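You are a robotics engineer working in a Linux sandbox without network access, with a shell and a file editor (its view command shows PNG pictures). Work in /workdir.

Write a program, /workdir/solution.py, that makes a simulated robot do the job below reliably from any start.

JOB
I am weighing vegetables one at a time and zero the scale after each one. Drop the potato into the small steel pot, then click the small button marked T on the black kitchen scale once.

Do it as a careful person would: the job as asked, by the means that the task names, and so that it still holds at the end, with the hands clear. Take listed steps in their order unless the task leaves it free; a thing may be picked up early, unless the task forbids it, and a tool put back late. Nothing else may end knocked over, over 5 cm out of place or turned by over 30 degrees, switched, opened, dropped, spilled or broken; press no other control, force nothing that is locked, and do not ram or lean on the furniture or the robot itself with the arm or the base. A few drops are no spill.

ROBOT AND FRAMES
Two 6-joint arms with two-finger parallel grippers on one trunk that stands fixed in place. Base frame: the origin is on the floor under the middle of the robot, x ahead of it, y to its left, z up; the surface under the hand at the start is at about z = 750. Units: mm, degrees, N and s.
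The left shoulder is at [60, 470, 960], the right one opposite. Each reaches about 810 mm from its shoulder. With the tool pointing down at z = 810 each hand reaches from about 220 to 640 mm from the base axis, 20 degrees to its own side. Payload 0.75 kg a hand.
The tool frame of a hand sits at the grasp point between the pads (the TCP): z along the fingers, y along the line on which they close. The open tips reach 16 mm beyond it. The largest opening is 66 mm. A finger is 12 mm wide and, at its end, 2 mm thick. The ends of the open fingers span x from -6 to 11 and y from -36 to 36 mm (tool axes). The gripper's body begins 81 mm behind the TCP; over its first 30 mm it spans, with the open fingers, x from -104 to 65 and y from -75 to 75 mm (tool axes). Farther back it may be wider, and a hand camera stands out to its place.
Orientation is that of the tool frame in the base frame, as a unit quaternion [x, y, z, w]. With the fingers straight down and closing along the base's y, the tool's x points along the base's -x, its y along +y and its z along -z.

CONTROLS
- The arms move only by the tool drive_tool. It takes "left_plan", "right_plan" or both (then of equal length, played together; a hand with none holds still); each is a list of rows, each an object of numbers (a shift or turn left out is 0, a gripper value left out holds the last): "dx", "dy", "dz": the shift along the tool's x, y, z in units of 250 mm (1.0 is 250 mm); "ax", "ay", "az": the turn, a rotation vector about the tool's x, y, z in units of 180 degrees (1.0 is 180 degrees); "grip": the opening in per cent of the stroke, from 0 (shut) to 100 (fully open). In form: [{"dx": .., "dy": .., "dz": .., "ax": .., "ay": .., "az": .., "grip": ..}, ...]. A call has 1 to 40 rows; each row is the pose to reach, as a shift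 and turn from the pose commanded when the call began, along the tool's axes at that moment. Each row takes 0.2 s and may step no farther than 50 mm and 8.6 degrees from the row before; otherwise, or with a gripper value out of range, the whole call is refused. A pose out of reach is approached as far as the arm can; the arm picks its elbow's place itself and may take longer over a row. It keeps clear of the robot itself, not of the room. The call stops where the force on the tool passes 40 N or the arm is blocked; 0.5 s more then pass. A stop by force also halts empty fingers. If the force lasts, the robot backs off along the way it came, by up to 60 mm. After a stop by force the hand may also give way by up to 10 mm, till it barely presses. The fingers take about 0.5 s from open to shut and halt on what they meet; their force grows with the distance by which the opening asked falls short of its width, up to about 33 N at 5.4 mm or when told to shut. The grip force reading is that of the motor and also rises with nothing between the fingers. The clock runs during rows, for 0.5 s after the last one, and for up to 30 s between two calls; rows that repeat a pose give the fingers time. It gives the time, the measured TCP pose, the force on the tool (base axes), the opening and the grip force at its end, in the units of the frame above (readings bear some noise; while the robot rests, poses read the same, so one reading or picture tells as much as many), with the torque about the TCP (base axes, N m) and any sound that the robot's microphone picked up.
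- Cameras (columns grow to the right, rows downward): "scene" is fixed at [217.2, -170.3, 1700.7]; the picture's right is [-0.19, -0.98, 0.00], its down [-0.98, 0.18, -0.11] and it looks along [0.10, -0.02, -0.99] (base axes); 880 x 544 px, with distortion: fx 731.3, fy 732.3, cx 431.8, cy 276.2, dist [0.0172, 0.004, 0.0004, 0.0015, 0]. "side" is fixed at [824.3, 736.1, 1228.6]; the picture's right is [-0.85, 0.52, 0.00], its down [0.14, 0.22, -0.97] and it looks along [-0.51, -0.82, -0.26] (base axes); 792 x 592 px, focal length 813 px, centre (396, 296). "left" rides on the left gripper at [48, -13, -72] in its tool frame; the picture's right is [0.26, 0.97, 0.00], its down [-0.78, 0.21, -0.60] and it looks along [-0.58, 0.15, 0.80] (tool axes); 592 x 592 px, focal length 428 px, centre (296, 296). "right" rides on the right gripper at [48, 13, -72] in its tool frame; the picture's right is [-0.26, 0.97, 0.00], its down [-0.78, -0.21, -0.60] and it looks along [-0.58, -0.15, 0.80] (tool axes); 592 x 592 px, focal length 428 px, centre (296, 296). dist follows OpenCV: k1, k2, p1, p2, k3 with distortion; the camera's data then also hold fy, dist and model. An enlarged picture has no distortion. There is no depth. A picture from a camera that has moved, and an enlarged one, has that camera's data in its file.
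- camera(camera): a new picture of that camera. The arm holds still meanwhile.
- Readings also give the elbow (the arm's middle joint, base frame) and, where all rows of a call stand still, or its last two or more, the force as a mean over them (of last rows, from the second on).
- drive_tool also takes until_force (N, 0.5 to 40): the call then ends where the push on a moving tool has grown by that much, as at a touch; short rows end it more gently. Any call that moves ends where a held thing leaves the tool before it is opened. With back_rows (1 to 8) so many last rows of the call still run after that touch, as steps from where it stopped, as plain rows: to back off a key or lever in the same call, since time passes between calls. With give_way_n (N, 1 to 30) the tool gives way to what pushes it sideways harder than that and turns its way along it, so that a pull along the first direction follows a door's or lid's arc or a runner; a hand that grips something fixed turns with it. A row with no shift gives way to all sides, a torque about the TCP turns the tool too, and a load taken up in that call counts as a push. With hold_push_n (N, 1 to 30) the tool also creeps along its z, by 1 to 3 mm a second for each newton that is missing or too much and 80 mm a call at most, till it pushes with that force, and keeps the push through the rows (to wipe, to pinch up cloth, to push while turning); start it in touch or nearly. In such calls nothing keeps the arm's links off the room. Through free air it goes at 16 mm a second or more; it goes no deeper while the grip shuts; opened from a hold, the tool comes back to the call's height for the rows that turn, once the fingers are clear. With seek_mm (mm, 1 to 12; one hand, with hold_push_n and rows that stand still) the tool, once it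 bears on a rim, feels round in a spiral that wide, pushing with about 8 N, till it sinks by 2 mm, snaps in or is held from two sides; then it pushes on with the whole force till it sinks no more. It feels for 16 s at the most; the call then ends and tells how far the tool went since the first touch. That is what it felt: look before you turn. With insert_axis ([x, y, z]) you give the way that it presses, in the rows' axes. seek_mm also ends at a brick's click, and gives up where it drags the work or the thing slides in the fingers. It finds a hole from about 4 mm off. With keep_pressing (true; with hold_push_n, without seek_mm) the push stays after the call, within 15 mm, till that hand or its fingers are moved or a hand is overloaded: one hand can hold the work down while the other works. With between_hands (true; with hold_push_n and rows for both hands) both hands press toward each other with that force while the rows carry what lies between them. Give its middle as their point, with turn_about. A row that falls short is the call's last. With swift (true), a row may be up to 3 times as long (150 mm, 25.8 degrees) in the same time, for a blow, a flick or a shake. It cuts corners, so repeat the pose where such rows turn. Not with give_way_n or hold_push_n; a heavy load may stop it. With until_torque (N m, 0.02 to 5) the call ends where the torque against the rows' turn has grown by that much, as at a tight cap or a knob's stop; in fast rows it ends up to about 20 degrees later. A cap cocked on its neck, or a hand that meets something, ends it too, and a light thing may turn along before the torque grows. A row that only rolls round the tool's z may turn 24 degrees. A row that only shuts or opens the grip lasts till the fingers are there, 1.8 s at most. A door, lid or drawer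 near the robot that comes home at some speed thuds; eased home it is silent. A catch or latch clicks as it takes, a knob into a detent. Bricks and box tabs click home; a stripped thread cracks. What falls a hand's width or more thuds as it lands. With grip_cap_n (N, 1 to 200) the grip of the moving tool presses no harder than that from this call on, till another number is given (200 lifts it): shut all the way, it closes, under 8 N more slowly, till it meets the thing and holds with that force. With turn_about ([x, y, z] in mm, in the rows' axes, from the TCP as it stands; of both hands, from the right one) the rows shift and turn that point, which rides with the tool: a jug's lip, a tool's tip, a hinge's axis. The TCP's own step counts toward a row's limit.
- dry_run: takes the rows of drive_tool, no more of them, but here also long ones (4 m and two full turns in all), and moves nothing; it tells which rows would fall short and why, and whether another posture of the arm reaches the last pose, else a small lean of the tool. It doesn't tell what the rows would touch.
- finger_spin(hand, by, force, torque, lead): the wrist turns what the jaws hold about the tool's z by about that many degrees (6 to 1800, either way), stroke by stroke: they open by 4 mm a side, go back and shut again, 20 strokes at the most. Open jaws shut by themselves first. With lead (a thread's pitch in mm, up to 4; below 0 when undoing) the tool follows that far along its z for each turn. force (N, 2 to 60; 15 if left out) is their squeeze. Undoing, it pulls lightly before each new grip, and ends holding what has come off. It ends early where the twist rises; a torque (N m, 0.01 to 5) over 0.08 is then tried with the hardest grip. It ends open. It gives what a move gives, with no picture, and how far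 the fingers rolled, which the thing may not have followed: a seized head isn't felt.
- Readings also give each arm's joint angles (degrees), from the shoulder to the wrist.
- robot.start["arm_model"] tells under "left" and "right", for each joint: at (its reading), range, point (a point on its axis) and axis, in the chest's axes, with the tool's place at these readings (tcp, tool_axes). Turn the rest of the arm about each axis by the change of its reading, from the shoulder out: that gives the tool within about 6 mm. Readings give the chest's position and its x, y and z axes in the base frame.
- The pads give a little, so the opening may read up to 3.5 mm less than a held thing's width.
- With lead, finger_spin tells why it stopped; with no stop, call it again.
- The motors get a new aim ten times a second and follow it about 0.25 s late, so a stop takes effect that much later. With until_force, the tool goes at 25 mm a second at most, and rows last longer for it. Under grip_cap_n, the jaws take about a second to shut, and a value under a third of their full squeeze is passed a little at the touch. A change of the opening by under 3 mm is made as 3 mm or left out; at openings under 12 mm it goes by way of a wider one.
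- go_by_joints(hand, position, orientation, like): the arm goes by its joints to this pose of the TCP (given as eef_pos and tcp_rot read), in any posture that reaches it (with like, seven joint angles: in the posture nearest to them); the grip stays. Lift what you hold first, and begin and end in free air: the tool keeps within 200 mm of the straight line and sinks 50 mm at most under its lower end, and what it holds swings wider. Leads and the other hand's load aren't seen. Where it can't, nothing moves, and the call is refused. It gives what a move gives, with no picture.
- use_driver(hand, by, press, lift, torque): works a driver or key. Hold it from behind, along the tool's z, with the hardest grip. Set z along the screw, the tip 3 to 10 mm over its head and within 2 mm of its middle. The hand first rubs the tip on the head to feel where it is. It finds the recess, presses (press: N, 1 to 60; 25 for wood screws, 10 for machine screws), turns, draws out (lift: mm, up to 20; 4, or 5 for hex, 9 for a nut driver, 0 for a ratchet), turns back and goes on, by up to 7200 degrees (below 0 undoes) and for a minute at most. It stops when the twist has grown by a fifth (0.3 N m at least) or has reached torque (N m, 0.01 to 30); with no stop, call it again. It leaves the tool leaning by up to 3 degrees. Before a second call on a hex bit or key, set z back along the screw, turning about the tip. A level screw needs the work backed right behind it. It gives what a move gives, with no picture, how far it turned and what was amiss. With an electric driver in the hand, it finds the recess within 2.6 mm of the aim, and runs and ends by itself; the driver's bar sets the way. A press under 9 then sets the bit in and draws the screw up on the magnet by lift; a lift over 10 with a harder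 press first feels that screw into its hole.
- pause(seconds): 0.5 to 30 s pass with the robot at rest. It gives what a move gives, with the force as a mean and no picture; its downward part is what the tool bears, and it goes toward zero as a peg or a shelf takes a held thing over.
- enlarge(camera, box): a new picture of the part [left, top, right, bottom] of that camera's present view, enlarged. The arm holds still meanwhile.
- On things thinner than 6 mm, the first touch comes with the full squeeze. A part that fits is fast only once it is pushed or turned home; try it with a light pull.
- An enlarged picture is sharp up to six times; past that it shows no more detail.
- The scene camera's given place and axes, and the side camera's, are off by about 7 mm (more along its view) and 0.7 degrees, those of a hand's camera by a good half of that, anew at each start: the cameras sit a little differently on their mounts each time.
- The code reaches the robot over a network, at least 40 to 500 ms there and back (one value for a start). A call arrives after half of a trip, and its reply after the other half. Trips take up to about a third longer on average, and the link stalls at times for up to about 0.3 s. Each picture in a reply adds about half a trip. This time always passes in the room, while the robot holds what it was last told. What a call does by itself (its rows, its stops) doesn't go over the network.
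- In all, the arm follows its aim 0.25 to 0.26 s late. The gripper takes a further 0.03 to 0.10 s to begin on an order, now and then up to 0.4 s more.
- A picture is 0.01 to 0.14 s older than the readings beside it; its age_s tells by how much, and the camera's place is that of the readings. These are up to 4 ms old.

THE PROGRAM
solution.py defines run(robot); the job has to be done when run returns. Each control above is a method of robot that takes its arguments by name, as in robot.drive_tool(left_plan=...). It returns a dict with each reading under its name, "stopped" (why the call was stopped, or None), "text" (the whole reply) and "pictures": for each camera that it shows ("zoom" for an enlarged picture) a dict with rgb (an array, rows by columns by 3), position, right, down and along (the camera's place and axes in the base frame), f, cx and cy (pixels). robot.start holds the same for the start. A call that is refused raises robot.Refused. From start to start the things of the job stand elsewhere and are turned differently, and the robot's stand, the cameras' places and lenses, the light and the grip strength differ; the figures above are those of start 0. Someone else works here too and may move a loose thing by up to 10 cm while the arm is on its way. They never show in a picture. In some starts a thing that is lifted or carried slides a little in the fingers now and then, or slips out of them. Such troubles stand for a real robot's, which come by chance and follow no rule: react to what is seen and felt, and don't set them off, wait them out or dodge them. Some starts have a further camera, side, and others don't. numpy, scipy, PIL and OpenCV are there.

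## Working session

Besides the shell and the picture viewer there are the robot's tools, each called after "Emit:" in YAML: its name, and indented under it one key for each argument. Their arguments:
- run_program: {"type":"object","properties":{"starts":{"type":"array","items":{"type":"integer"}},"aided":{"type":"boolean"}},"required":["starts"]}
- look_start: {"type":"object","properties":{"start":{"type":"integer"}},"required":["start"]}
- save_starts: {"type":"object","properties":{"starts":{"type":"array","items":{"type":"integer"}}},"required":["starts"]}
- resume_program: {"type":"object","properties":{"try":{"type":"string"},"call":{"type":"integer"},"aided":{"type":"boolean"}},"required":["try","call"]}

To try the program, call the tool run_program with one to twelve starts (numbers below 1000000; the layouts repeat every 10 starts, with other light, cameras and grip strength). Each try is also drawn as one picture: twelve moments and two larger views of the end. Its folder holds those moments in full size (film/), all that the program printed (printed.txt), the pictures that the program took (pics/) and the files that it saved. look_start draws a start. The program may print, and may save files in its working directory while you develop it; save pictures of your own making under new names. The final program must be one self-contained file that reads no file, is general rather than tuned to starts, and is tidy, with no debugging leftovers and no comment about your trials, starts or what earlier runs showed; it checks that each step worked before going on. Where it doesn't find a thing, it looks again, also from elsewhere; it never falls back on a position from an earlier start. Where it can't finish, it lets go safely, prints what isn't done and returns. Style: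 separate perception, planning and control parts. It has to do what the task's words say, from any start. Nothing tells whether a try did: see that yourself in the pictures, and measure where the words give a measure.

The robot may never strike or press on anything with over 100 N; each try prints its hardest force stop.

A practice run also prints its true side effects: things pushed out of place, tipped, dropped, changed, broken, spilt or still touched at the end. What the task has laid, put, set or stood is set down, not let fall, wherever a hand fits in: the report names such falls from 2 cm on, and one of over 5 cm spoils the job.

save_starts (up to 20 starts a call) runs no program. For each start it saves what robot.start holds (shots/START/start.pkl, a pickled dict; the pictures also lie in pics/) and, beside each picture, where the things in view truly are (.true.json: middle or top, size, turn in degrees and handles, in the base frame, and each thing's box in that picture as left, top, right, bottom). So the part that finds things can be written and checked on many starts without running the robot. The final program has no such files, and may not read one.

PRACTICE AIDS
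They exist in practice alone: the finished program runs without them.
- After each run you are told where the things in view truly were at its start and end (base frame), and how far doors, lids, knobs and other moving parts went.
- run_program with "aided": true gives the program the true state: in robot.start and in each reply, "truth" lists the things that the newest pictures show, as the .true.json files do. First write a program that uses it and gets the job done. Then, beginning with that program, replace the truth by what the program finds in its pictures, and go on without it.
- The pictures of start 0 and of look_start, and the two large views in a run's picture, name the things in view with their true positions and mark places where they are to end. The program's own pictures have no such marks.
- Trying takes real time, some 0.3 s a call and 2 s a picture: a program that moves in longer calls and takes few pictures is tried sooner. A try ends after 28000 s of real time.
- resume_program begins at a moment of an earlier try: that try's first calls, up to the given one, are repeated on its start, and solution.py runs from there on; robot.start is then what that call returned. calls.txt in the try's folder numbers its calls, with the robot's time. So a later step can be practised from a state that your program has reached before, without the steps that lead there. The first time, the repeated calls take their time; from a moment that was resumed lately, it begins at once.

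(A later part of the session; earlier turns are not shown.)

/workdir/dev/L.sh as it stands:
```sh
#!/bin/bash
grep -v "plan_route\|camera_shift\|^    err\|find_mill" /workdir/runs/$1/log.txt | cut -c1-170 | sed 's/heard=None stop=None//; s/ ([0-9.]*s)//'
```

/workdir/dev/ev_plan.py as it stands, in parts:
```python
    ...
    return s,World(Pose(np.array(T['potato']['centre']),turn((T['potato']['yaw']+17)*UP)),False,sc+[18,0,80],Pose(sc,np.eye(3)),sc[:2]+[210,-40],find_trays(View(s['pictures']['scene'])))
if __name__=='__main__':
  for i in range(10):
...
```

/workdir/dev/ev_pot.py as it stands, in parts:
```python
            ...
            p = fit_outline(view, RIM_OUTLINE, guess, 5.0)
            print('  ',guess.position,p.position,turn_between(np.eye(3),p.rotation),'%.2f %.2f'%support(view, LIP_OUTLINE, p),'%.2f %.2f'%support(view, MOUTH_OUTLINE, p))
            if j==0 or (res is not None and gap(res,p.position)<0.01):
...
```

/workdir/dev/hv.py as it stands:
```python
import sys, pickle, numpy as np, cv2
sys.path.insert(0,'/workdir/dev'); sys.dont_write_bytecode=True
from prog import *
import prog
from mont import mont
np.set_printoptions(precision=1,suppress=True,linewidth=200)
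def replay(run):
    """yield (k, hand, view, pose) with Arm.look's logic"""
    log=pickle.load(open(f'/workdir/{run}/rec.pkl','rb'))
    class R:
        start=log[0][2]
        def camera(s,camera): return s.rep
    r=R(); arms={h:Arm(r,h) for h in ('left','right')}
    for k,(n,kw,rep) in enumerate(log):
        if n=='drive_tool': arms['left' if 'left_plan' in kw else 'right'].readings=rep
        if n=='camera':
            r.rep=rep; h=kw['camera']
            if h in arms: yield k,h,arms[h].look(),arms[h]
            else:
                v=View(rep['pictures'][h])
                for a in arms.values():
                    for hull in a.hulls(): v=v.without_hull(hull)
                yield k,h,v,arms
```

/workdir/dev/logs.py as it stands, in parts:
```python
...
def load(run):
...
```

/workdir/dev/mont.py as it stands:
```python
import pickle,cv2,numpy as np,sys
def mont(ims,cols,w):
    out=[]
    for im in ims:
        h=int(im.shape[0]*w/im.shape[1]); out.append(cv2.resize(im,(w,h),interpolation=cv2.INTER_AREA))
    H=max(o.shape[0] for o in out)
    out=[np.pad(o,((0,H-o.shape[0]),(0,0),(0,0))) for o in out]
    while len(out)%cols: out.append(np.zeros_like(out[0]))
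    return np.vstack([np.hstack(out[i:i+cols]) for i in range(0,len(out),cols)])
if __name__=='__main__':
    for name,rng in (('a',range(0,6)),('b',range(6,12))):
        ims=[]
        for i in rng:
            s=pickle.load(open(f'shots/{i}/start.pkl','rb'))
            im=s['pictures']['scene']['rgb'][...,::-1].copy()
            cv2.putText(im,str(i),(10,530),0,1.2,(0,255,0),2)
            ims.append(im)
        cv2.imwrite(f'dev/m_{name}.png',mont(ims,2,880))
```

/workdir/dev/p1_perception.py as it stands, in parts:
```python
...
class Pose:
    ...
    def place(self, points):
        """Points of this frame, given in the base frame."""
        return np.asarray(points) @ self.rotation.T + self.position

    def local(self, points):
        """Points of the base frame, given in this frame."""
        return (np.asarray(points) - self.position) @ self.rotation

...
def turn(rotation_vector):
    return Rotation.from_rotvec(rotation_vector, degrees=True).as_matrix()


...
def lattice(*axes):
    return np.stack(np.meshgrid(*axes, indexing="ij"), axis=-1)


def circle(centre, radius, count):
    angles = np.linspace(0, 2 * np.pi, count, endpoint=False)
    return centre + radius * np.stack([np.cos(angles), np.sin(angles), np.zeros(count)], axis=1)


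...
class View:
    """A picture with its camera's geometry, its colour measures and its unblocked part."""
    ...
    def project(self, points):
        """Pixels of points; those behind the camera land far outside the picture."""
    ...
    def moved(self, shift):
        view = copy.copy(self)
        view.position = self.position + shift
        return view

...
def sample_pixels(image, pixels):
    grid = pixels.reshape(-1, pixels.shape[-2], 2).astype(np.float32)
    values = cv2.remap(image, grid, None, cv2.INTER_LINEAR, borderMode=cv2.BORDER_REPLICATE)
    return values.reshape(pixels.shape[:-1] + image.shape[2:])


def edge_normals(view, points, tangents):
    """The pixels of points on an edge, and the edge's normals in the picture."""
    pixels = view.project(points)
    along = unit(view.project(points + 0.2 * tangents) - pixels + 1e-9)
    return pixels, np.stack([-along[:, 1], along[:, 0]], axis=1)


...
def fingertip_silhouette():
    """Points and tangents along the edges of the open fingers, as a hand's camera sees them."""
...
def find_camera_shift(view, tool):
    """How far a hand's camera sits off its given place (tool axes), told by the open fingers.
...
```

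```bash
cd /workdir; grep -v "plan_route\|find_mill" runs/015_start51/log.txt | cut -c1-260 | sed 's/heard=None stop=None//; s/ ([0-9.]*s)//' > /tmp/l.txt; grep -n "\[4[0-9]\]\|\[5[0-2]\]" /tmp/l.txt | head -1; awk '/\[42\]/,/\[56\]/' /tmp/l.txt; echo ......; awk '/\[80\]/,/Done/' /tmp/l.txt; echo; echo OLD; grep -v "plan_route\|find_mill" runs/010_start51/log.txt | cut -c1-200 | sed 's/heard=None stop=None//; s/ ([0-9.]*s)//' | tail -45
```

```text
114:  [40] t=75.7 right rows=3 pos=[383.4, -113.1, 931.2] F=[0.2, -0.4, -7.4] open=66.0 
  [42] t=77.9 right rows=6 pos=[276.3, -167.3, 934.4] F=[10.0, 12.5, 0.1] open=66.0 
    err [1.7 1.9 1.4] [ 0.2 -0.2 -0.1]
  [43] camera {'camera': 'right'}
    find_camera_shift: (array([4.7, 1.7, 9.9]), 0.78)
    find_pot: None
    find_scale: [ 370.3 -120.2  752.4] yaw -4.7
    plan_press: [ 283.5 -166.6  783.7] yaw 26 lean 5 roll 2 cost 0.2
  [44] t=81.1 right rows=10 pos=[279.2, -171.7, 847.5] F=[0.7, 2.9, 7.0] open=66.0 
    err [-0.5 -1.2  2. ] [ 0.2 -0.2 -0.3]
  [45] camera {'camera': 'right'}
    find_camera_shift: (array([11.4,  2.3, -9.3]), 0.58)
    find_pot: None
    find_scale: [ 379.7 -120.9  748.9] yaw -5.2
  [46] t=84.4 right rows=3 pos=[279.4, -173.3, 844.9] F=[0.4, 1.7, 4.8] open=0.0 
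    plan_press: [ 292.4 -166.3  780.3] yaw 27 lean 5 roll 0 cost 0.2
  [47] t=86.0 right rows=5 pos=[291.0, -165.4, 810.4] F=[-8.0, -8.7, 4.1] open=0.0 
    err [0.8 2.1 2.2] [ 0.2 -0.1  0.3]
  [48] camera {'camera': 'right'}
    find_pot: None
    find_scale: [ 382.9 -121.3  749.1] yaw -5.7
    plan_press: [ 295.1 -165.8  780.4] yaw 27 lean 5 roll 0 cost 0.1
  [49] t=87.8 right rows=5 pos=[294.1, -165.2, 785.4] F=[-13.0, -16.7, 19.3] open=0.0 heard=click stop=None
  [50] t=89.0 right rows=3 pos=[294.4, -165.1, 785.2] F=[-8.9, -5.9, 33.0] open=0.0 
  [51] t=90.1 right rows=3 pos=[294.5, -164.9, 785.7] F=[0.6, 0.6, 0.4] open=0.0 heard=None stop=stopped in row 3 (right hand): the force on the tool passed its limit at 41 N (the readings are from after the stop); the commanded pose is now the measured one
Looking again: the right arm was stopped on its way.
  [52] t=92.9 right rows=11 pos=[281.1, -172.7, 933.9] F=[0.7, -1.3, -9.2] open=0.0 
    err [-2.1 -0.5  0.9] [-0.2 -0.3  0.1]
  [53] t=95.7 right rows=11 pos=[328.9, -382.7, 1049.3] F=[1.7, 2.4, -8.2] open=0.0 
    err [-1.1 -2.7 -0.7] [ 1.2  0.3 -0.1]
  [54] t=97.2 right rows=3 pos=[329.4, -383.2, 1049.9] F=[3.1, -0.1, -4.4] open=66.0 
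  [55] camera {'camera': 'scene'}
    find_pot: None
  [56] t=100.1 right rows=10 pos=[381.8, -168.0, 1054.8] F=[-12.5, -13.6, -10.6] open=66.0 
......
  [80] camera {'camera': 'right'}
    find_camera_shift: (array([11.4,  2.4, -7.9]), 0.62)
    find_pot: [828.1  -7.3 841.7]
    find_scale_case: [ 359.8 -125.6  767.4] yaw -3.7
  [81] t=159.1 right rows=12 pos=[328.6, -380.5, 1051.2] F=[12.5, 5.6, 4.2] open=66.0 
    err [-1.4 -0.5  1.2] [ 0.7  0.1 -0.3]
    plan_press: [ 273.8 -173.1  798.4] yaw 29 lean 0 roll 0 cost 0.1
  [82] t=162.0 right rows=11 pos=[272.4, -174.5, 929.1] F=[-6.6, -11.6, 0.2] open=66.0 
    err [-1.4 -1.4 -3.9] [-0.5  0.1  0.2]
  [83] camera {'camera': 'right'}
    find_camera_shift: (array([5. , 1.9, 9.7]), 0.75)
    find_pot: None
    find_scale: [ 371.3 -121.   752.5] yaw -4.8
    plan_press: [ 284.  -166.4  783.8] yaw 30 lean 5 roll -2 cost 0.2
  [84] t=165.2 right rows=10 pos=[278.5, -167.0, 847.1] F=[2.5, 1.2, 7.0] open=66.0 
    err [-0.1 -0.6  1.5] [-0.2  0.1 -0.3]
  [85] camera {'camera': 'right'}
    find_camera_shift: (array([11.9,  2.5, -9.6]), 0.56)
    find_pot: None
    find_scale: [ 379.6 -122.4  749. ] yaw -5.0
  [86] t=168.7 right rows=3 pos=[277.6, -167.7, 844.9] F=[0.9, 2.0, 4.4] open=0.0 
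    plan_press: [ 292.2 -167.6  780.4] yaw 30 lean 5 roll -1 cost 0.4
  [87] t=170.3 right rows=5 pos=[291.2, -167.8, 808.9] F=[0.8, 1.4, 6.6] open=0.0 
    err [1.4 0.5 0.7] [-0.1 -0.1  0.2]
  [88] camera {'camera': 'right'}
    find_pot: None
    find_scale: [ 383.3 -121.9  749.1] yaw -5.8
    plan_press: [ 295.2 -165.9  780.5] yaw 30 lean 5 roll -1 cost 0.3
  [89] t=172.0 right rows=4 pos=[297.0, -163.6, 785.6] F=[-6.8, -6.9, 13.2] open=0.0 heard=click stop=None
  [90] t=173.1 right rows=3 pos=[297.2, -163.6, 785.4] F=[-7.6, -9.3, 19.3] open=0.0 
  [91] t=174.3 right rows=3 pos=[297.3, -163.6, 785.3] F=[0.5, -0.7, 29.2] open=0.0 
    err [2.1 2.3 4.8] [ 0.7 -0.3  0. ]
  [92] t=175.4 right rows=10 pos=[297.3, -163.4, 785.6] F=[-0.1, 0.4, 0.8] open=0.0 heard=None stop=stopped in row 3 (right hand): the force on the tool passed its limit at 52 N (the readings are from after the stop); the commanded pose is now the measured one
  [93] t=178.3 right rows=11 pos=[282.9, -168.5, 933.4] F=[0.4, 0.7, -9.1] open=0.0 
    err [-0.5  0.1  0.4] [ 0.  -0.1  0. ]
  [94] t=179.8 right rows=3 pos=[282.7, -168.1, 935.6] F=[5.5, 6.1, -4.0] open=65.8 
  [95] camera {'camera': 'right'}
    find_camera_shift: (array([5. , 1.9, 9.2]), 0.69)
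    find_pot: None
    find_scale: [ 372.7 -119.1  750.4] yaw -4.9
    display_reads_zero: True
  [96] t=183.0 right rows=11 pos=[329.2, -382.6, 1048.7] F=[1.6, 1.3, -7.8] open=65.8 
    err [-0.8 -2.6 -1.3] [ 0.6 -0.  -0.3]
Done: the potato is in the pot and the T button was clicked once.

OLD
  [29] t=49.2 right rows=3 pos=[386.9, -110.9, 932.8] F=[0.6, -0.4, -6.6] open=65.8 
  [30] camera {'camera': 'right'}
    find_camera_shift: (array([6.8, 4.4, 2. ]), 0.58)
    find_pot: [ 381.2 -114.9  847.7]
    shows_potato_in_pot: True
    plan_press: [ 282.3 -168.2  798.8] yaw 28 lean 5 roll 0 cost 1.1
  [31] t=51.6 right rows=7 pos=[273.1, -178.1, 934.2] F=[9.4, 12.3, -0.1] open=65.8 
    err [ 0.9 -4.   1.2] [ 0.1 -0.3 -0.2]
  [32] camera {'camera': 'right'}
    find_camera_shift: (array([5.1, 1.8, 9.4]), 0.73)
    find_pot: [ 388.  -126.4  841.1]
    find_scale: [ 366.1 -123.8  766.1] yaw -5.3
    plan_press: [ 279.  -169.8  797.4] yaw 21 lean 5 roll 3 cost 0.4
  [33] t=54.5 right rows=9 pos=[275.7, -173.3, 858.6] F=[2.4, 2.3, 6.8] open=65.8 
    err [-0.6  1.2 -0.5] [ 0.1 -0.  -0.2]
  [34] camera {'camera': 'right'}
    find_camera_shift: (array([11.6,  2.5, -9.3]), 0.53)
    find_pot: None
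    find_scale: [ 371.4 -124.8  765.9] yaw -5.5
  [35] camera {'camera': 'scene'}
    find_pot: [ 379.1 -101.2  848.1]
  [36] t=58.0 right rows=3 pos=[275.8, -174.7, 857.2] F=[1.3, 0.5, 5.9] open=0.0 
    plan_press: [ 284.2 -170.6  797.2] yaw 21 lean 5 roll 3 cost 0.1
  [37] t=59.6 right rows=5 pos=[281.2, -171.5, 826.9] F=[-1.8, -1.2, 5.8] open=0.0 
    err [-1.8  1.2  1.8] [-0.3  0.2  0.6]
  [38] camera {'camera': 'right'}
    find_pot: None
    find_scale: [ 373.5 -125.4  766.9] yaw -5.9
  [39] camera {'camera': 'scene'}
    find_pot: [ 379.  -101.2  848.1]
    plan_press: [ 286.  -170.4  798.1] yaw 21 lean 5 roll 3 cost 0.1
  [40] t=61.4 right rows=4 pos=[287.1, -168.6, 799.0] F=[0.2, 1.4, 5.9] open=0.0 
    err [1.1 1.8 0.9] [0.3 0.1 0.3]
  [41] t=63.8 right rows=9 pos=[288.2, -168.6, 806.4] F=[-0.5, -1.1, -10.5] open=0.0 heard=click stop=None
  [42] t=66.4 right rows=10 pos=[281.2, -179.1, 933.6] F=[0.8, 0.7, -8.7] open=0.0 
    err [-1.3 -0.7  0.6] [ 0.2 -0.1  0. ]
  [43] t=68.0 right rows=3 pos=[282.1, -179.3, 935.0] F=[2.2, 4.7, -6.0] open=65.8 
  [44] camera {'camera': 'right'}
    find_camera_shift: (array([11.7,  2.3, -9.5]), 0.69)
    find_pot: [ 387.3 -124.2  841.4]
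    find_scale: [ 365.4 -122.1  765.9] yaw -5.5
    display_reads_zero: True
  [45] t=71.1 right rows=11 pos=[328.0, -380.0, 1050.1] F=[0.8, 1.3, -7.8] open=65.8 
    err [-2.   0.   0.1] [ 0.5 -0.1  0.2]
Done: the potato is in the pot and the T button was clicked once.
```

```bash
cd /workdir; grep -h camera_shift runs/015_start51/log.txt | cut -c1-80 | head -40; cat > dev/ev_fing.py <<'E'
import sys; sys.path.insert(0,'/workdir/dev'); sys.dont_write_bytecode=True
from hv import *
run=sys.argv[1]; ks=[int(k) for k in sys.argv[2].split(',')]
log=pickle.load(open(f'/workdir/{run}/rec.pkl','rb'))
ims=[]
for k in ks:
    n,kw,rep=log[k]; h=kw['camera']
    tool=[l[2] for l in log[:k] if f'{h}_eef_pos' in l[2] and l[0]!='camera'][-1]
    pose=Pose(np.array(tool[f'{h}_eef_pos']),Rotation.from_quat(tool[f'{h}_tcp_rot']).as_matrix())
    v=View(rep['pictures'][h]); sh,tr=find_camera_shift(v,pose); print(k,h,sh,tr,v.focal,pose.local(v.position))
    im=cv2.resize((255*(rep['pictures'][h]['rgb']/255.)**0.6).astype(np.uint8),None,fx=2,fy=2,interpolation=cv2.INTER_CUBIC)
    pts,_=fingertip_silhouette()
    for s,c in ((sh,(0,255,0)),(np.zeros(3),(0,0,255))):
        for p in v.moved(pose.rotation@s).project(pose.place(pts)): cv2.circle(im,(int(2*p[0]+1),int(2*p[1]+1)),2,c,-1)
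    ims.append(im[200:900])
cv2.imwrite('/workdir/dev/v.png',np.vstack(ims)[...,::-1])
E
python dev/ev_fing.py runs/015_start51 43,45
```

```text
    find_camera_shift: (array([11.9,  1.9, -9. ]), 0.55) (0.1s)
    find_camera_shift: (array([11.5,  2.5, -8. ]), 0.64) (0.1s)
    find_camera_shift: (array([11.7,  2.4, -8.7]), 0.64) (0.1s)
    find_camera_shift: (array([11.7,  2.2, -9.1]), 0.64) (0.2s)
    find_camera_shift: (array([11.6,  2.6, -8.3]), 0.67) (0.1s)
    find_camera_shift: (array([12. ,  2.2, -8.5]), 0.72) (0.1s)
    find_camera_shift: (array([11.7,  2.7, -8.7]), 0.66) (0.1s)
    find_camera_shift: (array([11.9,  2.7, -8.7]), 0.55) (0.2s)
    find_camera_shift: (array([11.8,  2.4, -8.9]), 0.52) (0.1s)
    find_camera_shift: (array([6.7, 4.4, 2.3]), 0.56) (0.1s)
    find_camera_shift: (array([4.7, 1.7, 9.9]), 0.78) (0.1s)
    find_camera_shift: (array([11.4,  2.3, -9.3]), 0.58) (0.1s)
    find_camera_shift: (array([11.8,  2. , -8.7]), 0.69) (0.1s)
    find_camera_shift: (array([11.7,  2.5, -8.7]), 0.64) (0.2s)
    find_camera_shift: (array([-2.4,  3.7,  8.5]), 0.75) (0.1s)
    find_camera_shift: (array([10.7,  2.4, -9.9]), 0.7) (0.1s)
    find_camera_shift: (array([11.4,  3.5, -9. ]), 0.52) (0.1s)
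    find_camera_shift: (array([-1.7,  2.8,  8.7]), 0.95) (0.1s)
    find_camera_shift: (array([10.8,  1.5, -9. ]), 0.77) (0.1s)
    find_camera_shift: (array([11.6,  1.8, -8.9]), 0.64) (0.1s)
    find_camera_shift: (array([11.4,  2.4, -7.9]), 0.62) (0.1s)
    find_camera_shift: (array([5. , 1.9, 9.7]), 0.75) (0.1s)
    find_camera_shift: (array([11.9,  2.5, -9.6]), 0.56) (0.1s)
    find_camera_shift: (array([5. , 1.9, 9.2]), 0.69) (0.1s)
43 right [4.7 1.7 9.9] 0.78125 [428.5 428.5] [ 45.6  12.4 -69.2]
45 right [11.4  2.3 -9.3] 0.578125 [428.5 428.5] [ 45.8  12.4 -69.1]
```

View /workdir/dev/v.png

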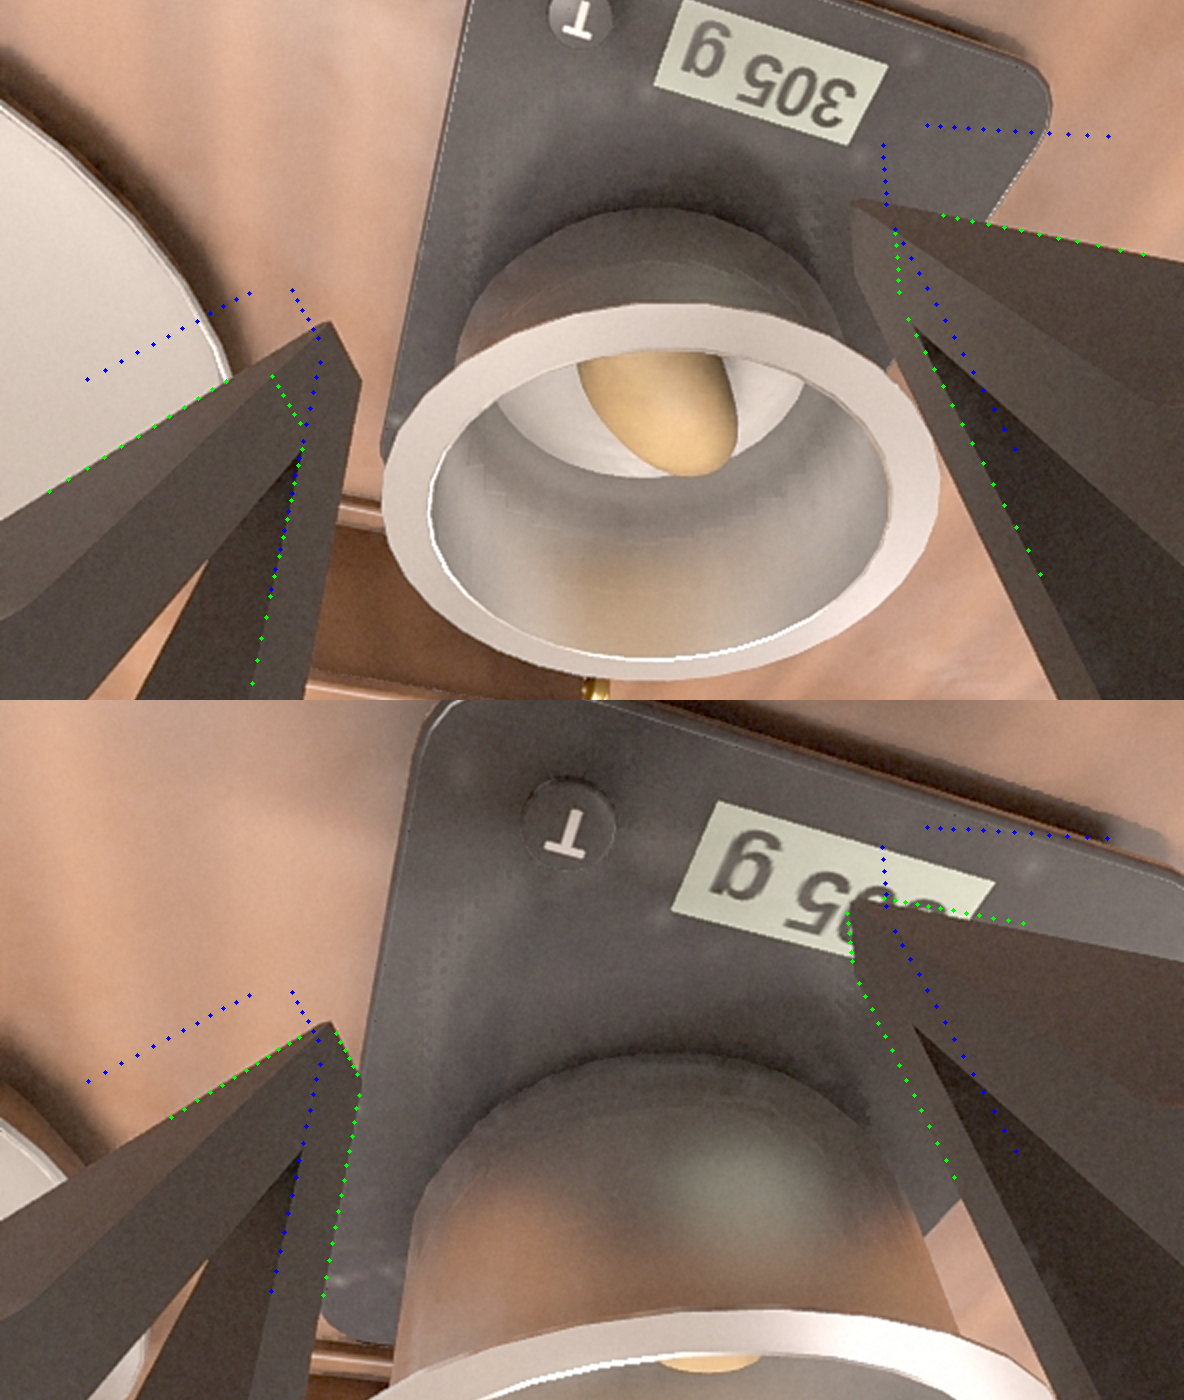

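```bash
cd /workdir; cat > dev/col_fing.py <<'E'
"""collect open-finger hand pictures, in the tool frame"""
import sys,glob,os,re; sys.path.insert(0,'/workdir/dev'); sys.dont_write_bytecode=True
from hv import *
def local(pic,rep,h):
    pose=Pose(np.array(rep[f'{h}_eef_pos']),Rotation.from_quat(rep[f'{h}_tcp_rot']).as_matrix())
    p=dict(pic); p['position']=pose.local(np.array(pic['position']))
    for a in ('right','down','along'): p[a]=np.array(pic[a])@pose.rotation
    p['rgb']=cv2.imencode('.png',pic['rgb'])[1]; return p
os.makedirs('/tmp/fing',exist_ok=True)
done=set()
for run in sorted(glob.glob('runs/0*'),reverse=True):
    if not os.path.exists(run+'/rec.pkl'): continue
    st=int(re.search(r'start(\d+)',run).group(1))
    if st in done: continue
    log=pickle.load(open(run+'/rec.pkl','rb'))
    if not isinstance(log,list) or log[0][0]!='start': continue
    done.add(st); D={'left':[],'right':[]}; last={h:log[0][2] for h in D}
    for h in D: D[h].append((0,last[h][f'{h}_opening'],local(log[0][2]['pictures'][h],last[h],h)))
    for k,(n,kw,rep) in enumerate(log):
        if n=='drive_tool': last['left' if 'left_plan' in kw else 'right']=rep
        if n=='camera' and kw['camera'] in D:
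            h=kw['camera']
            if last[h][f'{h}_opening']>65 and len(D[h])<10: D[h].append((k,last[h][f'{h}_opening'],local(rep['pictures'][h],last[h],h)))
    pickle.dump((run,D),open(f'/tmp/fing/{st}.pkl','wb'))
for st in range(20):
    if st in done: continue
    s=pickle.load(open(f'shots/{st}/start.pkl','rb'))
    pickle.dump(('shots',{h:[(0,s[f'{h}_opening'],local(s['pictures'][h],s,h))] for h in ('left','right')}),open(f'/tmp/fing/{st}.pkl','wb'))
E
python dev/col_fing.py; ls /tmp/fing | wc -l; du -sh /tmp/fing
cat > /tmp/mx.py <<'E'
import sys; sys.path.insert(0,'/workdir/dev'); sys.dont_write_bytecode=True
from hv import *
ims=[]
for st,h in ((51,'right'),(45,'left'),(44,'right')):
    run,D=pickle.load(open(f'/tmp/fing/{st}.pkl','rb'))
    G=[cv2.imdecode(p['rgb'],1).mean(2) for k,o,p in D[h]]
    print(st,h,[(k,o,np.round(p['position'],1)) for k,o,p in D[h]][:4])
    for g in (G[0],np.max(G[:2],0),np.max(G,0)): ims.append(np.dstack([(255*(g/255)**0.6).astype(np.uint8)]*3))
cv2.imwrite('/workdir/dev/v.png',mont(ims,3,440))
E
python /tmp/mx.py
```

```text
52
216M	/tmp/fing
51 right [(0, 66.0, array([ 46. ,  12.8, -68.9])), (5, 66.0, array([ 45.5,  13. , -68.7])), (8, 66.0, array([ 45.6,  12.6, -69.2])), (13, 66.0, array([ 45.7,  12.5, -69. ]))]
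45 left [(0, 66.0, array([ 47.8, -12.4, -73.4])), (11, 66.0, array([ 47.2, -12.4, -73.1])), (22, 66.0, array([ 47. , -12.8, -73.1])), (24, 66.0, array([ 47.4, -12.7, -73. ]))]
44 right [(0, 66.0, array([ 48.9,  12.6, -71.6])), (5, 66.0, array([ 48.8,  12.4, -71.9])), (8, 66.0, array([ 49. ,  13.1, -72.1])), (31, 66.0, array([ 48.7,  12.4, -71.6]))]
```

View /workdir/dev/v.png

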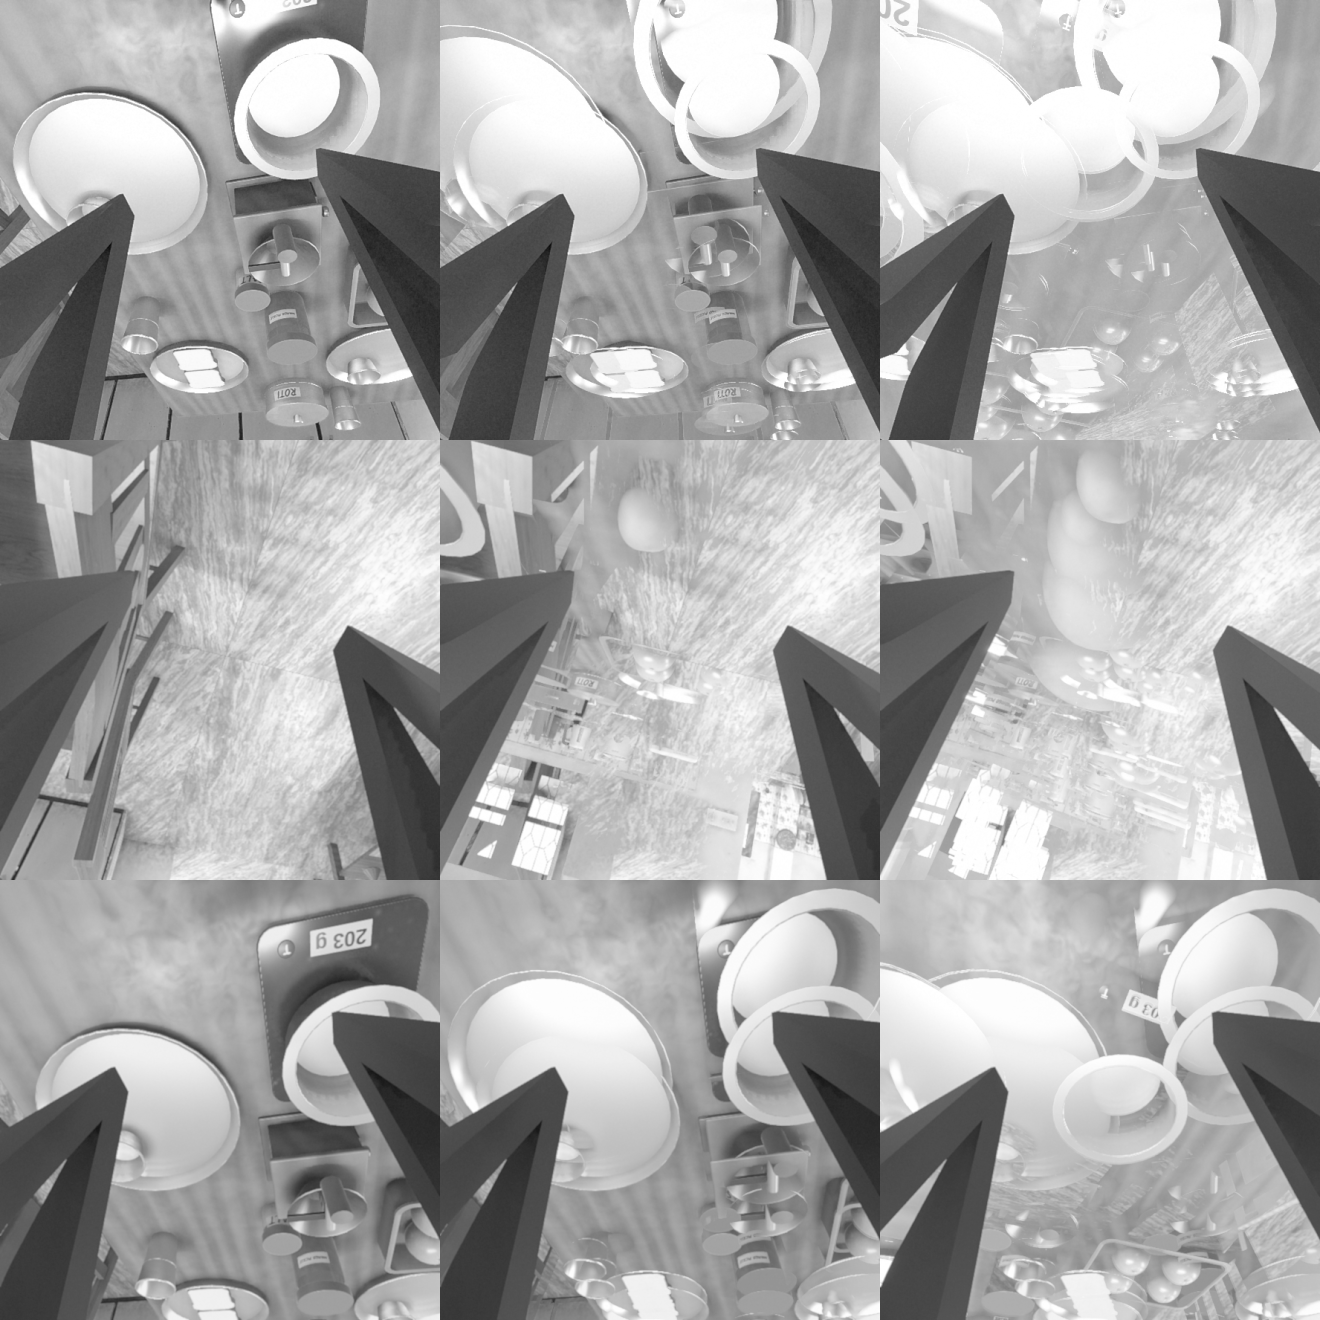

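```bash
cd /workdir; python - <<'E'
import pickle
log=pickle.load(open('/workdir/runs/015_start51/rec.pkl','rb'))
print([ (k,list(log[k][2].keys())) for k in (43,)]); print(log[42][2]['right_eef_pos'],log[43][2].get('right_eef_pos'))
print(list(log[42][2].keys()))
E
cat > /tmp/fit6.py <<'E'
import sys,glob; sys.path.insert(0,'/workdir/dev'); sys.dont_write_bytecode=True
from hv import *
def fit(view,light,rot):
    points,tangents=fingertip_silhouette()
    _,normals=edge_normals(view,points,tangents)
    lat=np.arange(-12.5,12.6,1.25)
    shifts=lattice(lat,lat,np.arange(-27,27.1,1.5)).reshape(-1,3)
    px=view.project(points-(shifts@view.axes)[:,None])
    c=np.clip(sample_pixels(light,px+4*normals)-sample_pixels(light,px-4*normals),-0.8,0.8).mean(1)
    x=np.r_[shifts[c.argmax()],0,0,0]
    def pf(x):
        v=view.moved(x[:3]@view.axes); v.axes=view.axes@turn(rot*x[3:]@view.axes).T; return v.project(points)
    for reach in (8,5,3):
        steps=np.arange(-reach,reach+.1,.25); probes=pf(x)[:,None]+steps[:,None]*normals[:,None]
        prof=sample_pixels(light,probes); rise=prof[:,4:]-prof[:,:-4]
        edges=probes[np.arange(len(points)),rise.argmax(1)+2]; marked=rise.max(1)>0.05
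        f=least_squares(lambda t:np.r_[((pf(t)-edges)*normals).sum(1)*marked,t[:3]/[6,6,12],t[3:]/0.6],x,loss='soft_l1'); x=f.x
    r=f.fun[:-6]
    return x,np.mean(marked&(abs(r)<1.2)),np.sqrt(np.mean(r**2)),r
if __name__=='__main__':
  A=[];RR=[]
  for fn in sorted(glob.glob('/tmp/fing/*.pkl')):
    run,D=pickle.load(open(fn,'rb'))
    for h in D:
        if len(D[h])<3: continue
        V=[View(dict(p,rgb=cv2.imdecode(p['rgb'],1))) for k,o,p in D[h]]
        light=np.log(np.max([v.grey for v in V],0)+30)
        a=fit(V[0],light,0); b=fit(V[0],light,1)
        old=[find_camera_shift(v,Pose(np.zeros(3),np.eye(3))) for v in V[1:]]
        o=max(old,key=lambda t:t[1])
        print(run[5:],h[0],a[0][:3],'%.2f %.2f'%a[1:3],'|',b[0],'%.2f %.2f'%b[1:3],'| old',V[0].axes@o[0],'%.2f'%o[1]); A.append(b[0]); RR.append(b[3])
  print(np.mean(A,0),np.std(A,0)); print(np.mean(RR,0))
E
python /tmp/fit6.py
```

```text
[(43, ['stopped', 'taken', 'pictures'])]
[276.3, -167.3, 934.4] None
['stopped', 'time_s', 'left_eef_pos', 'left_tcp_rot', 'left_wrist_force', 'left_moment', 'left_opening', 'left_grasp_force', 'left_joint angles', 'left_elbow', 'right_eef_pos', 'right_tcp_rot', 'right_wrist_force', 'right_moment', 'right_opening', 'right_grasp_force', 'right_joint angles', 'right_elbow', "right joints allow a turn about the tool's z of", 'chest position', 'chest axes', 'pictures']
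006_start20 l [ 3.6 -7.9  5.4] 0.89 0.78 | [ 3.3 -7.8  5.3 -0.   0.2  0.4] 1.00 0.24 | old [ 2.9 -7.9  5. ] 0.91
006_start20 r [ 2.7 -4.4  4. ] 0.94 0.62 | [ 2.1 -4.3  3.9  0.   0.3 -0.2] 1.00 0.32 | old [ 3.4 -5.6  3.1] 0.80
006_start21 r [-2.5 -1.5  0.7] 1.00 0.32 | [-3.  -1.5  0.7 -0.1  0.3  0. ] 1.00 0.30 | old [-2.5 -1.5  0.5] 0.95
007_start22 l [-4.5 -3.3  6.5] 1.00 0.28 | [-4.3 -3.3  6.5  0.  -0.1  0. ] 1.00 0.27 | old [-3.7 -3.9  6.2] 0.94
007_start22 r [ 1.9 -0.4 -4. ] 0.98 0.46 | [ 1.3  0.2 -4.1  0.3  0.3  0. ] 0.98 0.40 | old [ 2.7  0.8 -2.8] 1.00
007_start23 r [ 0.1  2.2 -2.3] 1.00 0.47 | [-0.3  1.6 -2.3 -0.4  0.2 -0.1] 1.00 0.25 | old [ 0.5  3.1 -2.1] 1.00
008_start24 r [0.  1.1 3. ] 0.73 0.90 | [ 0.3  1.1  3.1  0.  -0.1  0.4] 1.00 0.29 | old [-0.9 -0.1  2.4] 0.73
008_start25 l [ 5.8 -8.8  3.2] 0.94 0.62 | [ 5.5 -8.8  3.1 -0.   0.2  0.3] 1.00 0.26 | old [ 6.  -8.6  2.5] 0.86
008_start25 r [ 3.7 -0.1 -5.8] 0.75 0.88 | [ 3.3  0.3 -5.9  0.2  0.1 -0.5] 1.00 0.28 | old [ 3.8 -0.7 -6.9] 0.78
009_start26 r [-3.   3.2 11.1] 0.73 0.96 | [-2.8  2.6 11.1 -0.4 -0.1  0.4] 1.00 0.33 | old [-3.7  2.1 10.2] 0.95
007_start27 l [ 1.1 -2.  -7.8] 1.00 0.44 | [ 1.6 -1.8 -7.9  0.1 -0.3 -0.2] 1.00 0.21 | old [ 1.3 -1.8 -7.7] 1.00
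007_start27 r [4.3 6.6 3.8] 0.92 0.64 | [ 4.2  6.2  3.8 -0.2  0.  -0.2] 0.98 0.41 | old [4.1 6.6 3.9] 0.94
008_start28 r [ 4.3 -1.5  2.1] 1.00 0.29 | [ 4.  -1.4  2.1  0.   0.2  0.1] 1.00 0.26 | old [ 3.1 -2.4  1.3] 1.00
009_start29 r [ 1.9 -1.   6. ] 1.00 0.24 | [ 2.  -1.1  6.  -0.  -0.1  0. ] 1.00 0.21 | old [ 2.5 -1.6  5.9] 1.00
008_start30 r [ 0.9 -2.8 -8.6] 1.00 0.49 | [ 0.8 -1.8 -8.6  0.6  0.1  0.1] 1.00 0.32 | old [ 1.2 -2.2 -8.8] 1.00
008_start31 r [ 3.2 -4.5 -3.2] 1.00 0.24 | [ 3.2 -4.1 -3.3  0.2  0.  -0.1] 1.00 0.21 | old [ 3.3 -4.  -3.7] 1.00
008_start32 l [0.8 0.3 1.5] 0.92 0.68 | [0.7 0.5 1.6 0.  0.1 0.3] 1.00 0.23 | old [1.3 1.1 2.1] 0.94
008_start32 r [ 0.7 -3.7 -0.8] 0.98 0.37 | [ 1.  -3.4 -0.8  0.2 -0.2  0. ] 0.98 0.32 | old [-1.  -3.2 -1.4] 0.98
008_start33 r [-0.2 -2.6 -0.8] 0.81 0.86 | [-0.5 -2.8 -0.9 -0.2  0.1 -0.4] 1.00 0.24 | old [-0.6 -3.1 -0.9] 1.00
014_start34 r [ 1.1  0.8 -2.2] 1.00 0.43 | [ 1.5  0.9 -2.2  0.  -0.2  0.1] 1.00 0.26 | old [ 0.1  0.8 -2.5] 1.00
009_start35 l [ 1.8 -1.6 -4.1] 1.00 0.32 | [ 1.9 -1.3 -4.1  0.2 -0.   0.1] 1.00 0.24 | old [ 2.4 -2.1 -4.5] 0.98
009_start35 r [-1.1 -0.4 -5.8] 0.92 0.70 | [-0.6 -0.  -5.8  0.2 -0.3 -0.4] 1.00 0.28 | old [-1.1 -0.4 -5.7] 0.98
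014_start36 r [ 2.8  0.2 -1.7] 0.69 1.04 | [ 2.1  0.5 -2.   0.1  0.3 -0.4] 0.97 0.51 | old [ 1.6  1.3 -2. ] 0.92
009_start37 l [-2.6  0.  -2. ] 0.95 0.55 | [-3.  -0.3 -2.  -0.2  0.2  0.2] 1.00 0.27 | old [-3.  0. -2.] 1.00
009_start37 r [ 2.4 -3.7  1.6] 0.92 0.71 | [ 3.1 -4.   1.7 -0.2 -0.4  0.3] 1.00 0.36 | old [ 2.7 -3.6  1.2] 0.95
014_start38 r [ 1.   0.4 -1.9] 1.00 0.43 | [ 1.2  0.2 -1.9 -0.1 -0.1 -0.2] 1.00 0.28 | old [ 0.2  0.1 -2.6] 1.00
009_start39 r [ 3.  -3.2 10.7] 0.89 0.65 | [ 3.5 -2.9 10.8  0.3 -0.3  0.2] 1.00 0.25 | old [ 2.7 -3.4 10.9] 1.00
012_start40 r [-0.1  0.1 -7.8] 1.00 0.34 | [-0.1  0.3 -7.8  0.1 -0.  -0.2] 1.00 0.27 | old [-0.6  0.2 -7.4] 0.97
012_start41 r [ 1.7 -6.  -8.9] 1.00 0.49 | [ 0.5 -5.5 -9.   0.3  0.6 -0.2] 1.00 0.26 | old [ 1.9 -6.1 -9. ] 1.00
012_start42 l [-1.7 -7.3  5. ] 0.48 1.35 | [-0.9 -6.8  4.8  0.2 -0.4  0.6] 1.00 0.23 | old [-2.2 -6.9  5.5] 0.78
012_start42 r [-0.3  3.9 -0.2] 0.95 0.59 | [ 0.4  3.7 -0.1 -0.1 -0.4  0.2] 1.00 0.26 | old [-0.8  3.8 -0.2] 0.98
012_start43 r [-1.  -3.1 -7.4] 1.00 0.56 | [-0.9 -2.8 -7.4  0.2 -0.1 -0.3] 1.00 0.25 | old [-1.  -3.5 -8.1] 1.00
015_start44 l [-2.2  3.2  0.9] 0.55 1.23 | [-1.9  4.   0.8  0.4 -0.1  0.6] 1.00 0.34 | old [-2.2  3.2  0.9] 0.70
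015_start44 r [-1.1 -1.5  1.9] 0.81 0.84 | [-1.  -1.5  2.   0.1 -0.   0.3] 1.00 0.28 | old [-2.5 -2.   1.4] 0.92
015_start45 l [-5.7 -3.   1.9] 0.97 0.52 | [-5.5 -2.9  1.8  0.1 -0.1 -0.2] 1.00 0.31 | old [-5.3 -3.4  1.4] 0.91
015_start45 r [ 2.3 -2.9  3.7] 1.00 0.32 | [ 2.  -2.7  3.7  0.1  0.1 -0.1] 1.00 0.23 | old [ 1.7 -2.9  4. ] 1.00
012_start46 r [-4.   0.5  6.8] 0.56 1.21 | [-3.2  0.5  6.8  0.  -0.4  0.4] 0.98 0.46 | old [-3.1 -0.2  5.6] 0.58
013_start47 l [-2.3 -4.  -2.4] 0.59 1.09 | [-2.3 -4.1 -2.6 -0.2  0.   0.5] 1.00 0.26 | old [-2.5 -4.2 -2.6] 0.70
013_start47 r [-5.4  4.1 -1.8] 0.78 0.80 | [-3.7  3.4 -1.9 -0.3 -0.9  0.2] 1.00 0.30 | old [-5.1  4.6 -1.8] 0.98
013_start48 r [ 1.  -5.8 -2.3] 0.97 0.58 | [ 1.3 -6.1 -2.2 -0.2 -0.2 -0.2] 1.00 0.42 | old [ 1.3 -4.1 -1.6] 1.00
013_start49 r [ 3.2  1.3 -2.2] 1.00 0.37 | [ 2.9  1.8 -2.2  0.3  0.1 -0.1] 1.00 0.26 | old [ 3.4  0.9 -2.6] 0.98
010_start5 l [ 0.9 -1.6 -2.3] 1.00 0.37 | [ 1.  -1.5 -2.3  0.1 -0.   0.1] 1.00 0.28 | old [ 1.1 -1.7 -3.3] 0.94
010_start5 r [-0.4 -1.3  6.6] 0.98 0.51 | [ 0.1 -1.3  6.6  0.1 -0.3  0.1] 0.98 0.37 | old [-0.4 -2.3  5.9] 0.97
015_start50 r [-0.  -2.6 -0.5] 1.00 0.35 | [ 0.3 -2.7 -0.5 -0.  -0.2 -0.1] 1.00 0.30 | old [-0.2 -2.9 -0.7] 1.00
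015_start51 l [ 2.  -2.3  9.1] 0.98 0.47 | [ 2.3 -2.3  9.1  0.  -0.2 -0.2] 1.00 0.27 | old [ 2.3 -3.3  8.4] 0.95
015_start51 r [ -0.8  -4.  -13.8] 0.58 1.12 | [ -1.6  -3.8 -14.    0.1   0.3  -0.6] 1.00 0.24 | old [ -0.9  -4.7 -14.1] 0.72
[ 0.5 -1.5 -0.1  0.  -0.   0. ] [2.4 3.  5.3 0.2 0.3 0.3]
[-0.1 -0.1 -0.  -0.  -0.   0.   0.   0.1  0.   0.   0.   0.   0.1  0.1  0.   0.  -0.  -0.1  0.1  0.1  0.1  0.1  0.   0.1  0.   0.  -0.1 -0.  -0.1 -0.1 -0.1 -0.1 -0.1 -0.1 -0.2 -0.1 -0.1  0.1 -0.
  0.1  0.1  0.   0.2  0.1  0.1  0.1  0.   0.  -0.1 -0.1  0.   0.1  0.1  0.   0.  -0.   0.  -0.   0.   0.  -0.  -0.1 -0.2 -0.2]
```

```bash
cd /workdir; grep -h -B3 "plan_press" runs/009*/log.txt runs/010*/log.txt runs/012*/log.txt runs/013*/log.txt | grep "find_scale: \[" | awk '{gsub(/[\[\]]/," "); print $4}' | sort -n | awk '{a[NR]=$1} END{print NR,a[1],a[int(NR*.05)],a[int(NR*.5)],a[int(NR*.95)],a[NR]}'
for f in runs/009*/log.txt runs/010*/log.txt; do grep "heard=click" $f | cut -c1-110; done | head -30; grep -n "without_fingers\|find_camera_shift\|camera_shift\|camera_trust" dev/p*.py dev/rec.py dev/hv.py dev/sab.py
```

```text
109 764.4 764.9 767.3 770.5 771.7
  [44] t=82.8 right rows=9 pos=[338.1, -165.7, 806.3] F=[-2.9, -2.3, -9.5] open=0.0 heard=click stop=None
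  [39] t=63.3 right rows=9 pos=[337.8, -163.1, 805.5] F=[-1.5, -3.6, -8.9] open=0.0 heard=click stop=None
  [46] t=77.3 right rows=9 pos=[336.7, -106.8, 804.7] F=[-1.3, -1.3, -10.4] open=0.0 heard=click stop=None
  [69] t=141.7 right rows=9 pos=[387.7, -210.3, 803.9] F=[0.1, -1.5, -10.2] open=0.0 heard=click stop=None
  [38] t=63.8 right rows=9 pos=[341.1, -163.2, 809.0] F=[-1.6, -2.2, -9.3] open=0.0 heard=click stop=None
  [69] t=102.7 right rows=9 pos=[339.0, -158.6, 804.7] F=[-0.6, -1.6, -10.8] open=0.0 heard=click stop=None
  [46] t=84.8 right rows=9 pos=[333.7, -210.6, 805.1] F=[-0.9, -1.4, -10.4] open=0.0 heard=click stop=None
  [46] t=92.9 right rows=9 pos=[337.3, -162.8, 807.0] F=[-1.8, -2.7, -9.6] open=0.0 heard=click stop=None
  [38] t=59.5 right rows=9 pos=[335.9, -216.4, 805.2] F=[-1.8, -1.0, -10.2] open=0.0 heard=click stop=None
  [150] t=300.5 right rows=10 pos=[386.2, -211.4, 803.5] F=[-2.0, -1.2, -9.4] open=0.0 heard=click stop=None
  [40] t=65.9 right rows=9 pos=[288.4, -168.8, 805.8] F=[2.7, 1.9, -8.2] open=0.0 heard=click stop=None
  [82] t=146.7 right rows=9 pos=[284.6, -157.7, 807.3] F=[-1.4, -0.2, -10.5] open=0.0 heard=click stop=None
  [39] t=70.2 right rows=10 pos=[291.8, -166.2, 805.4] F=[-1.5, -1.3, -9.7] open=0.0 heard=click stop=None
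  [74] t=132.4 right rows=9 pos=[334.0, -107.9, 804.8] F=[-2.3, -0.9, -9.5] open=0.0 heard=click stop=None
  [71] t=125.5 right rows=9 pos=[386.4, -211.5, 804.5] F=[-2.3, -1.7, -9.1] open=0.0 heard=click stop=None
  [44] t=69.4 right rows=9 pos=[338.0, -163.6, 806.1] F=[-2.5, -1.8, -9.3] open=0.0 heard=click stop=None
  [67] t=107.0 right rows=9 pos=[338.0, -160.0, 804.6] F=[-0.9, -2.6, -10.4] open=0.0 heard=click stop=None
  [49] t=118.0 right rows=9 pos=[335.2, -211.9, 805.0] F=[-1.0, -0.3, -10.4] open=0.0 heard=click stop=None
  [42] t=64.4 right rows=9 pos=[339.1, -161.7, 805.9] F=[-0.3, -0.6, -9.9] open=0.0 heard=click stop=None
  [63] t=129.0 right rows=9 pos=[390.1, -207.6, 805.6] F=[-0.1, 0.7, -9.9] open=0.0 heard=click stop=None
  [45] t=85.6 right rows=9 pos=[337.3, -215.2, 802.9] F=[-0.3, 0.4, -10.9] open=0.0 heard=click stop=None
  [41] t=63.8 right rows=9 pos=[288.2, -168.6, 806.4] F=[-0.5, -1.1, -10.5] open=0.0 heard=click stop=None
dev/p1_perception.py:284:def find_camera_shift(view, tool):
dev/p1_perception.py:318:def without_fingers(view, tool, opening):
dev/p3_control.py:23:        self.camera_shift, self.camera_trust = np.zeros(3), 0.35
dev/p3_control.py:53:        if self.opening > FULL_OPENING - 1 and self.camera_trust < 0.95:
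dev/p3_control.py:54:            shift, trust = find_camera_shift(view, self.pose)
dev/p3_control.py:55:            if trust > self.camera_trust:
dev/p3_control.py:56:                self.camera_shift, self.camera_trust = shift, trust
dev/p3_control.py:57:        return without_fingers(view.moved(self.pose.rotation @ self.camera_shift), self.pose, self.opening)
dev/prog.py:284:def find_camera_shift(view, tool):
dev/prog.py:318:def without_fingers(view, tool, opening):
dev/prog.py:1005:        self.camera_shift, self.camera_trust = np.zeros(3), 0.35
dev/prog.py:1035:        if self.opening > FULL_OPENING - 1 and self.camera_trust < 0.95:
dev/prog.py:1036:            shift, trust = find_camera_shift(view, self.pose)
dev/prog.py:1037:            if trust > self.camera_trust:
dev/prog.py:1038:                self.camera_shift, self.camera_trust = shift, trust
dev/prog.py:1039:        return without_fingers(view.moved(self.pose.rotation @ self.camera_shift), self.pose, self.opening)
dev/pshape.py:15:    if sh is None: sh,q=find_camera_shift(v,tool); print(sh,q)
dev/pshape.py:16:    v=without_fingers(v.moved(tool.rotation@sh),tool,last['right_opening'])
dev/rec.py:36:_wrap("find_camera_shift", lambda r: (np.round(r[0], 1), round(r[1], 2)))
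```

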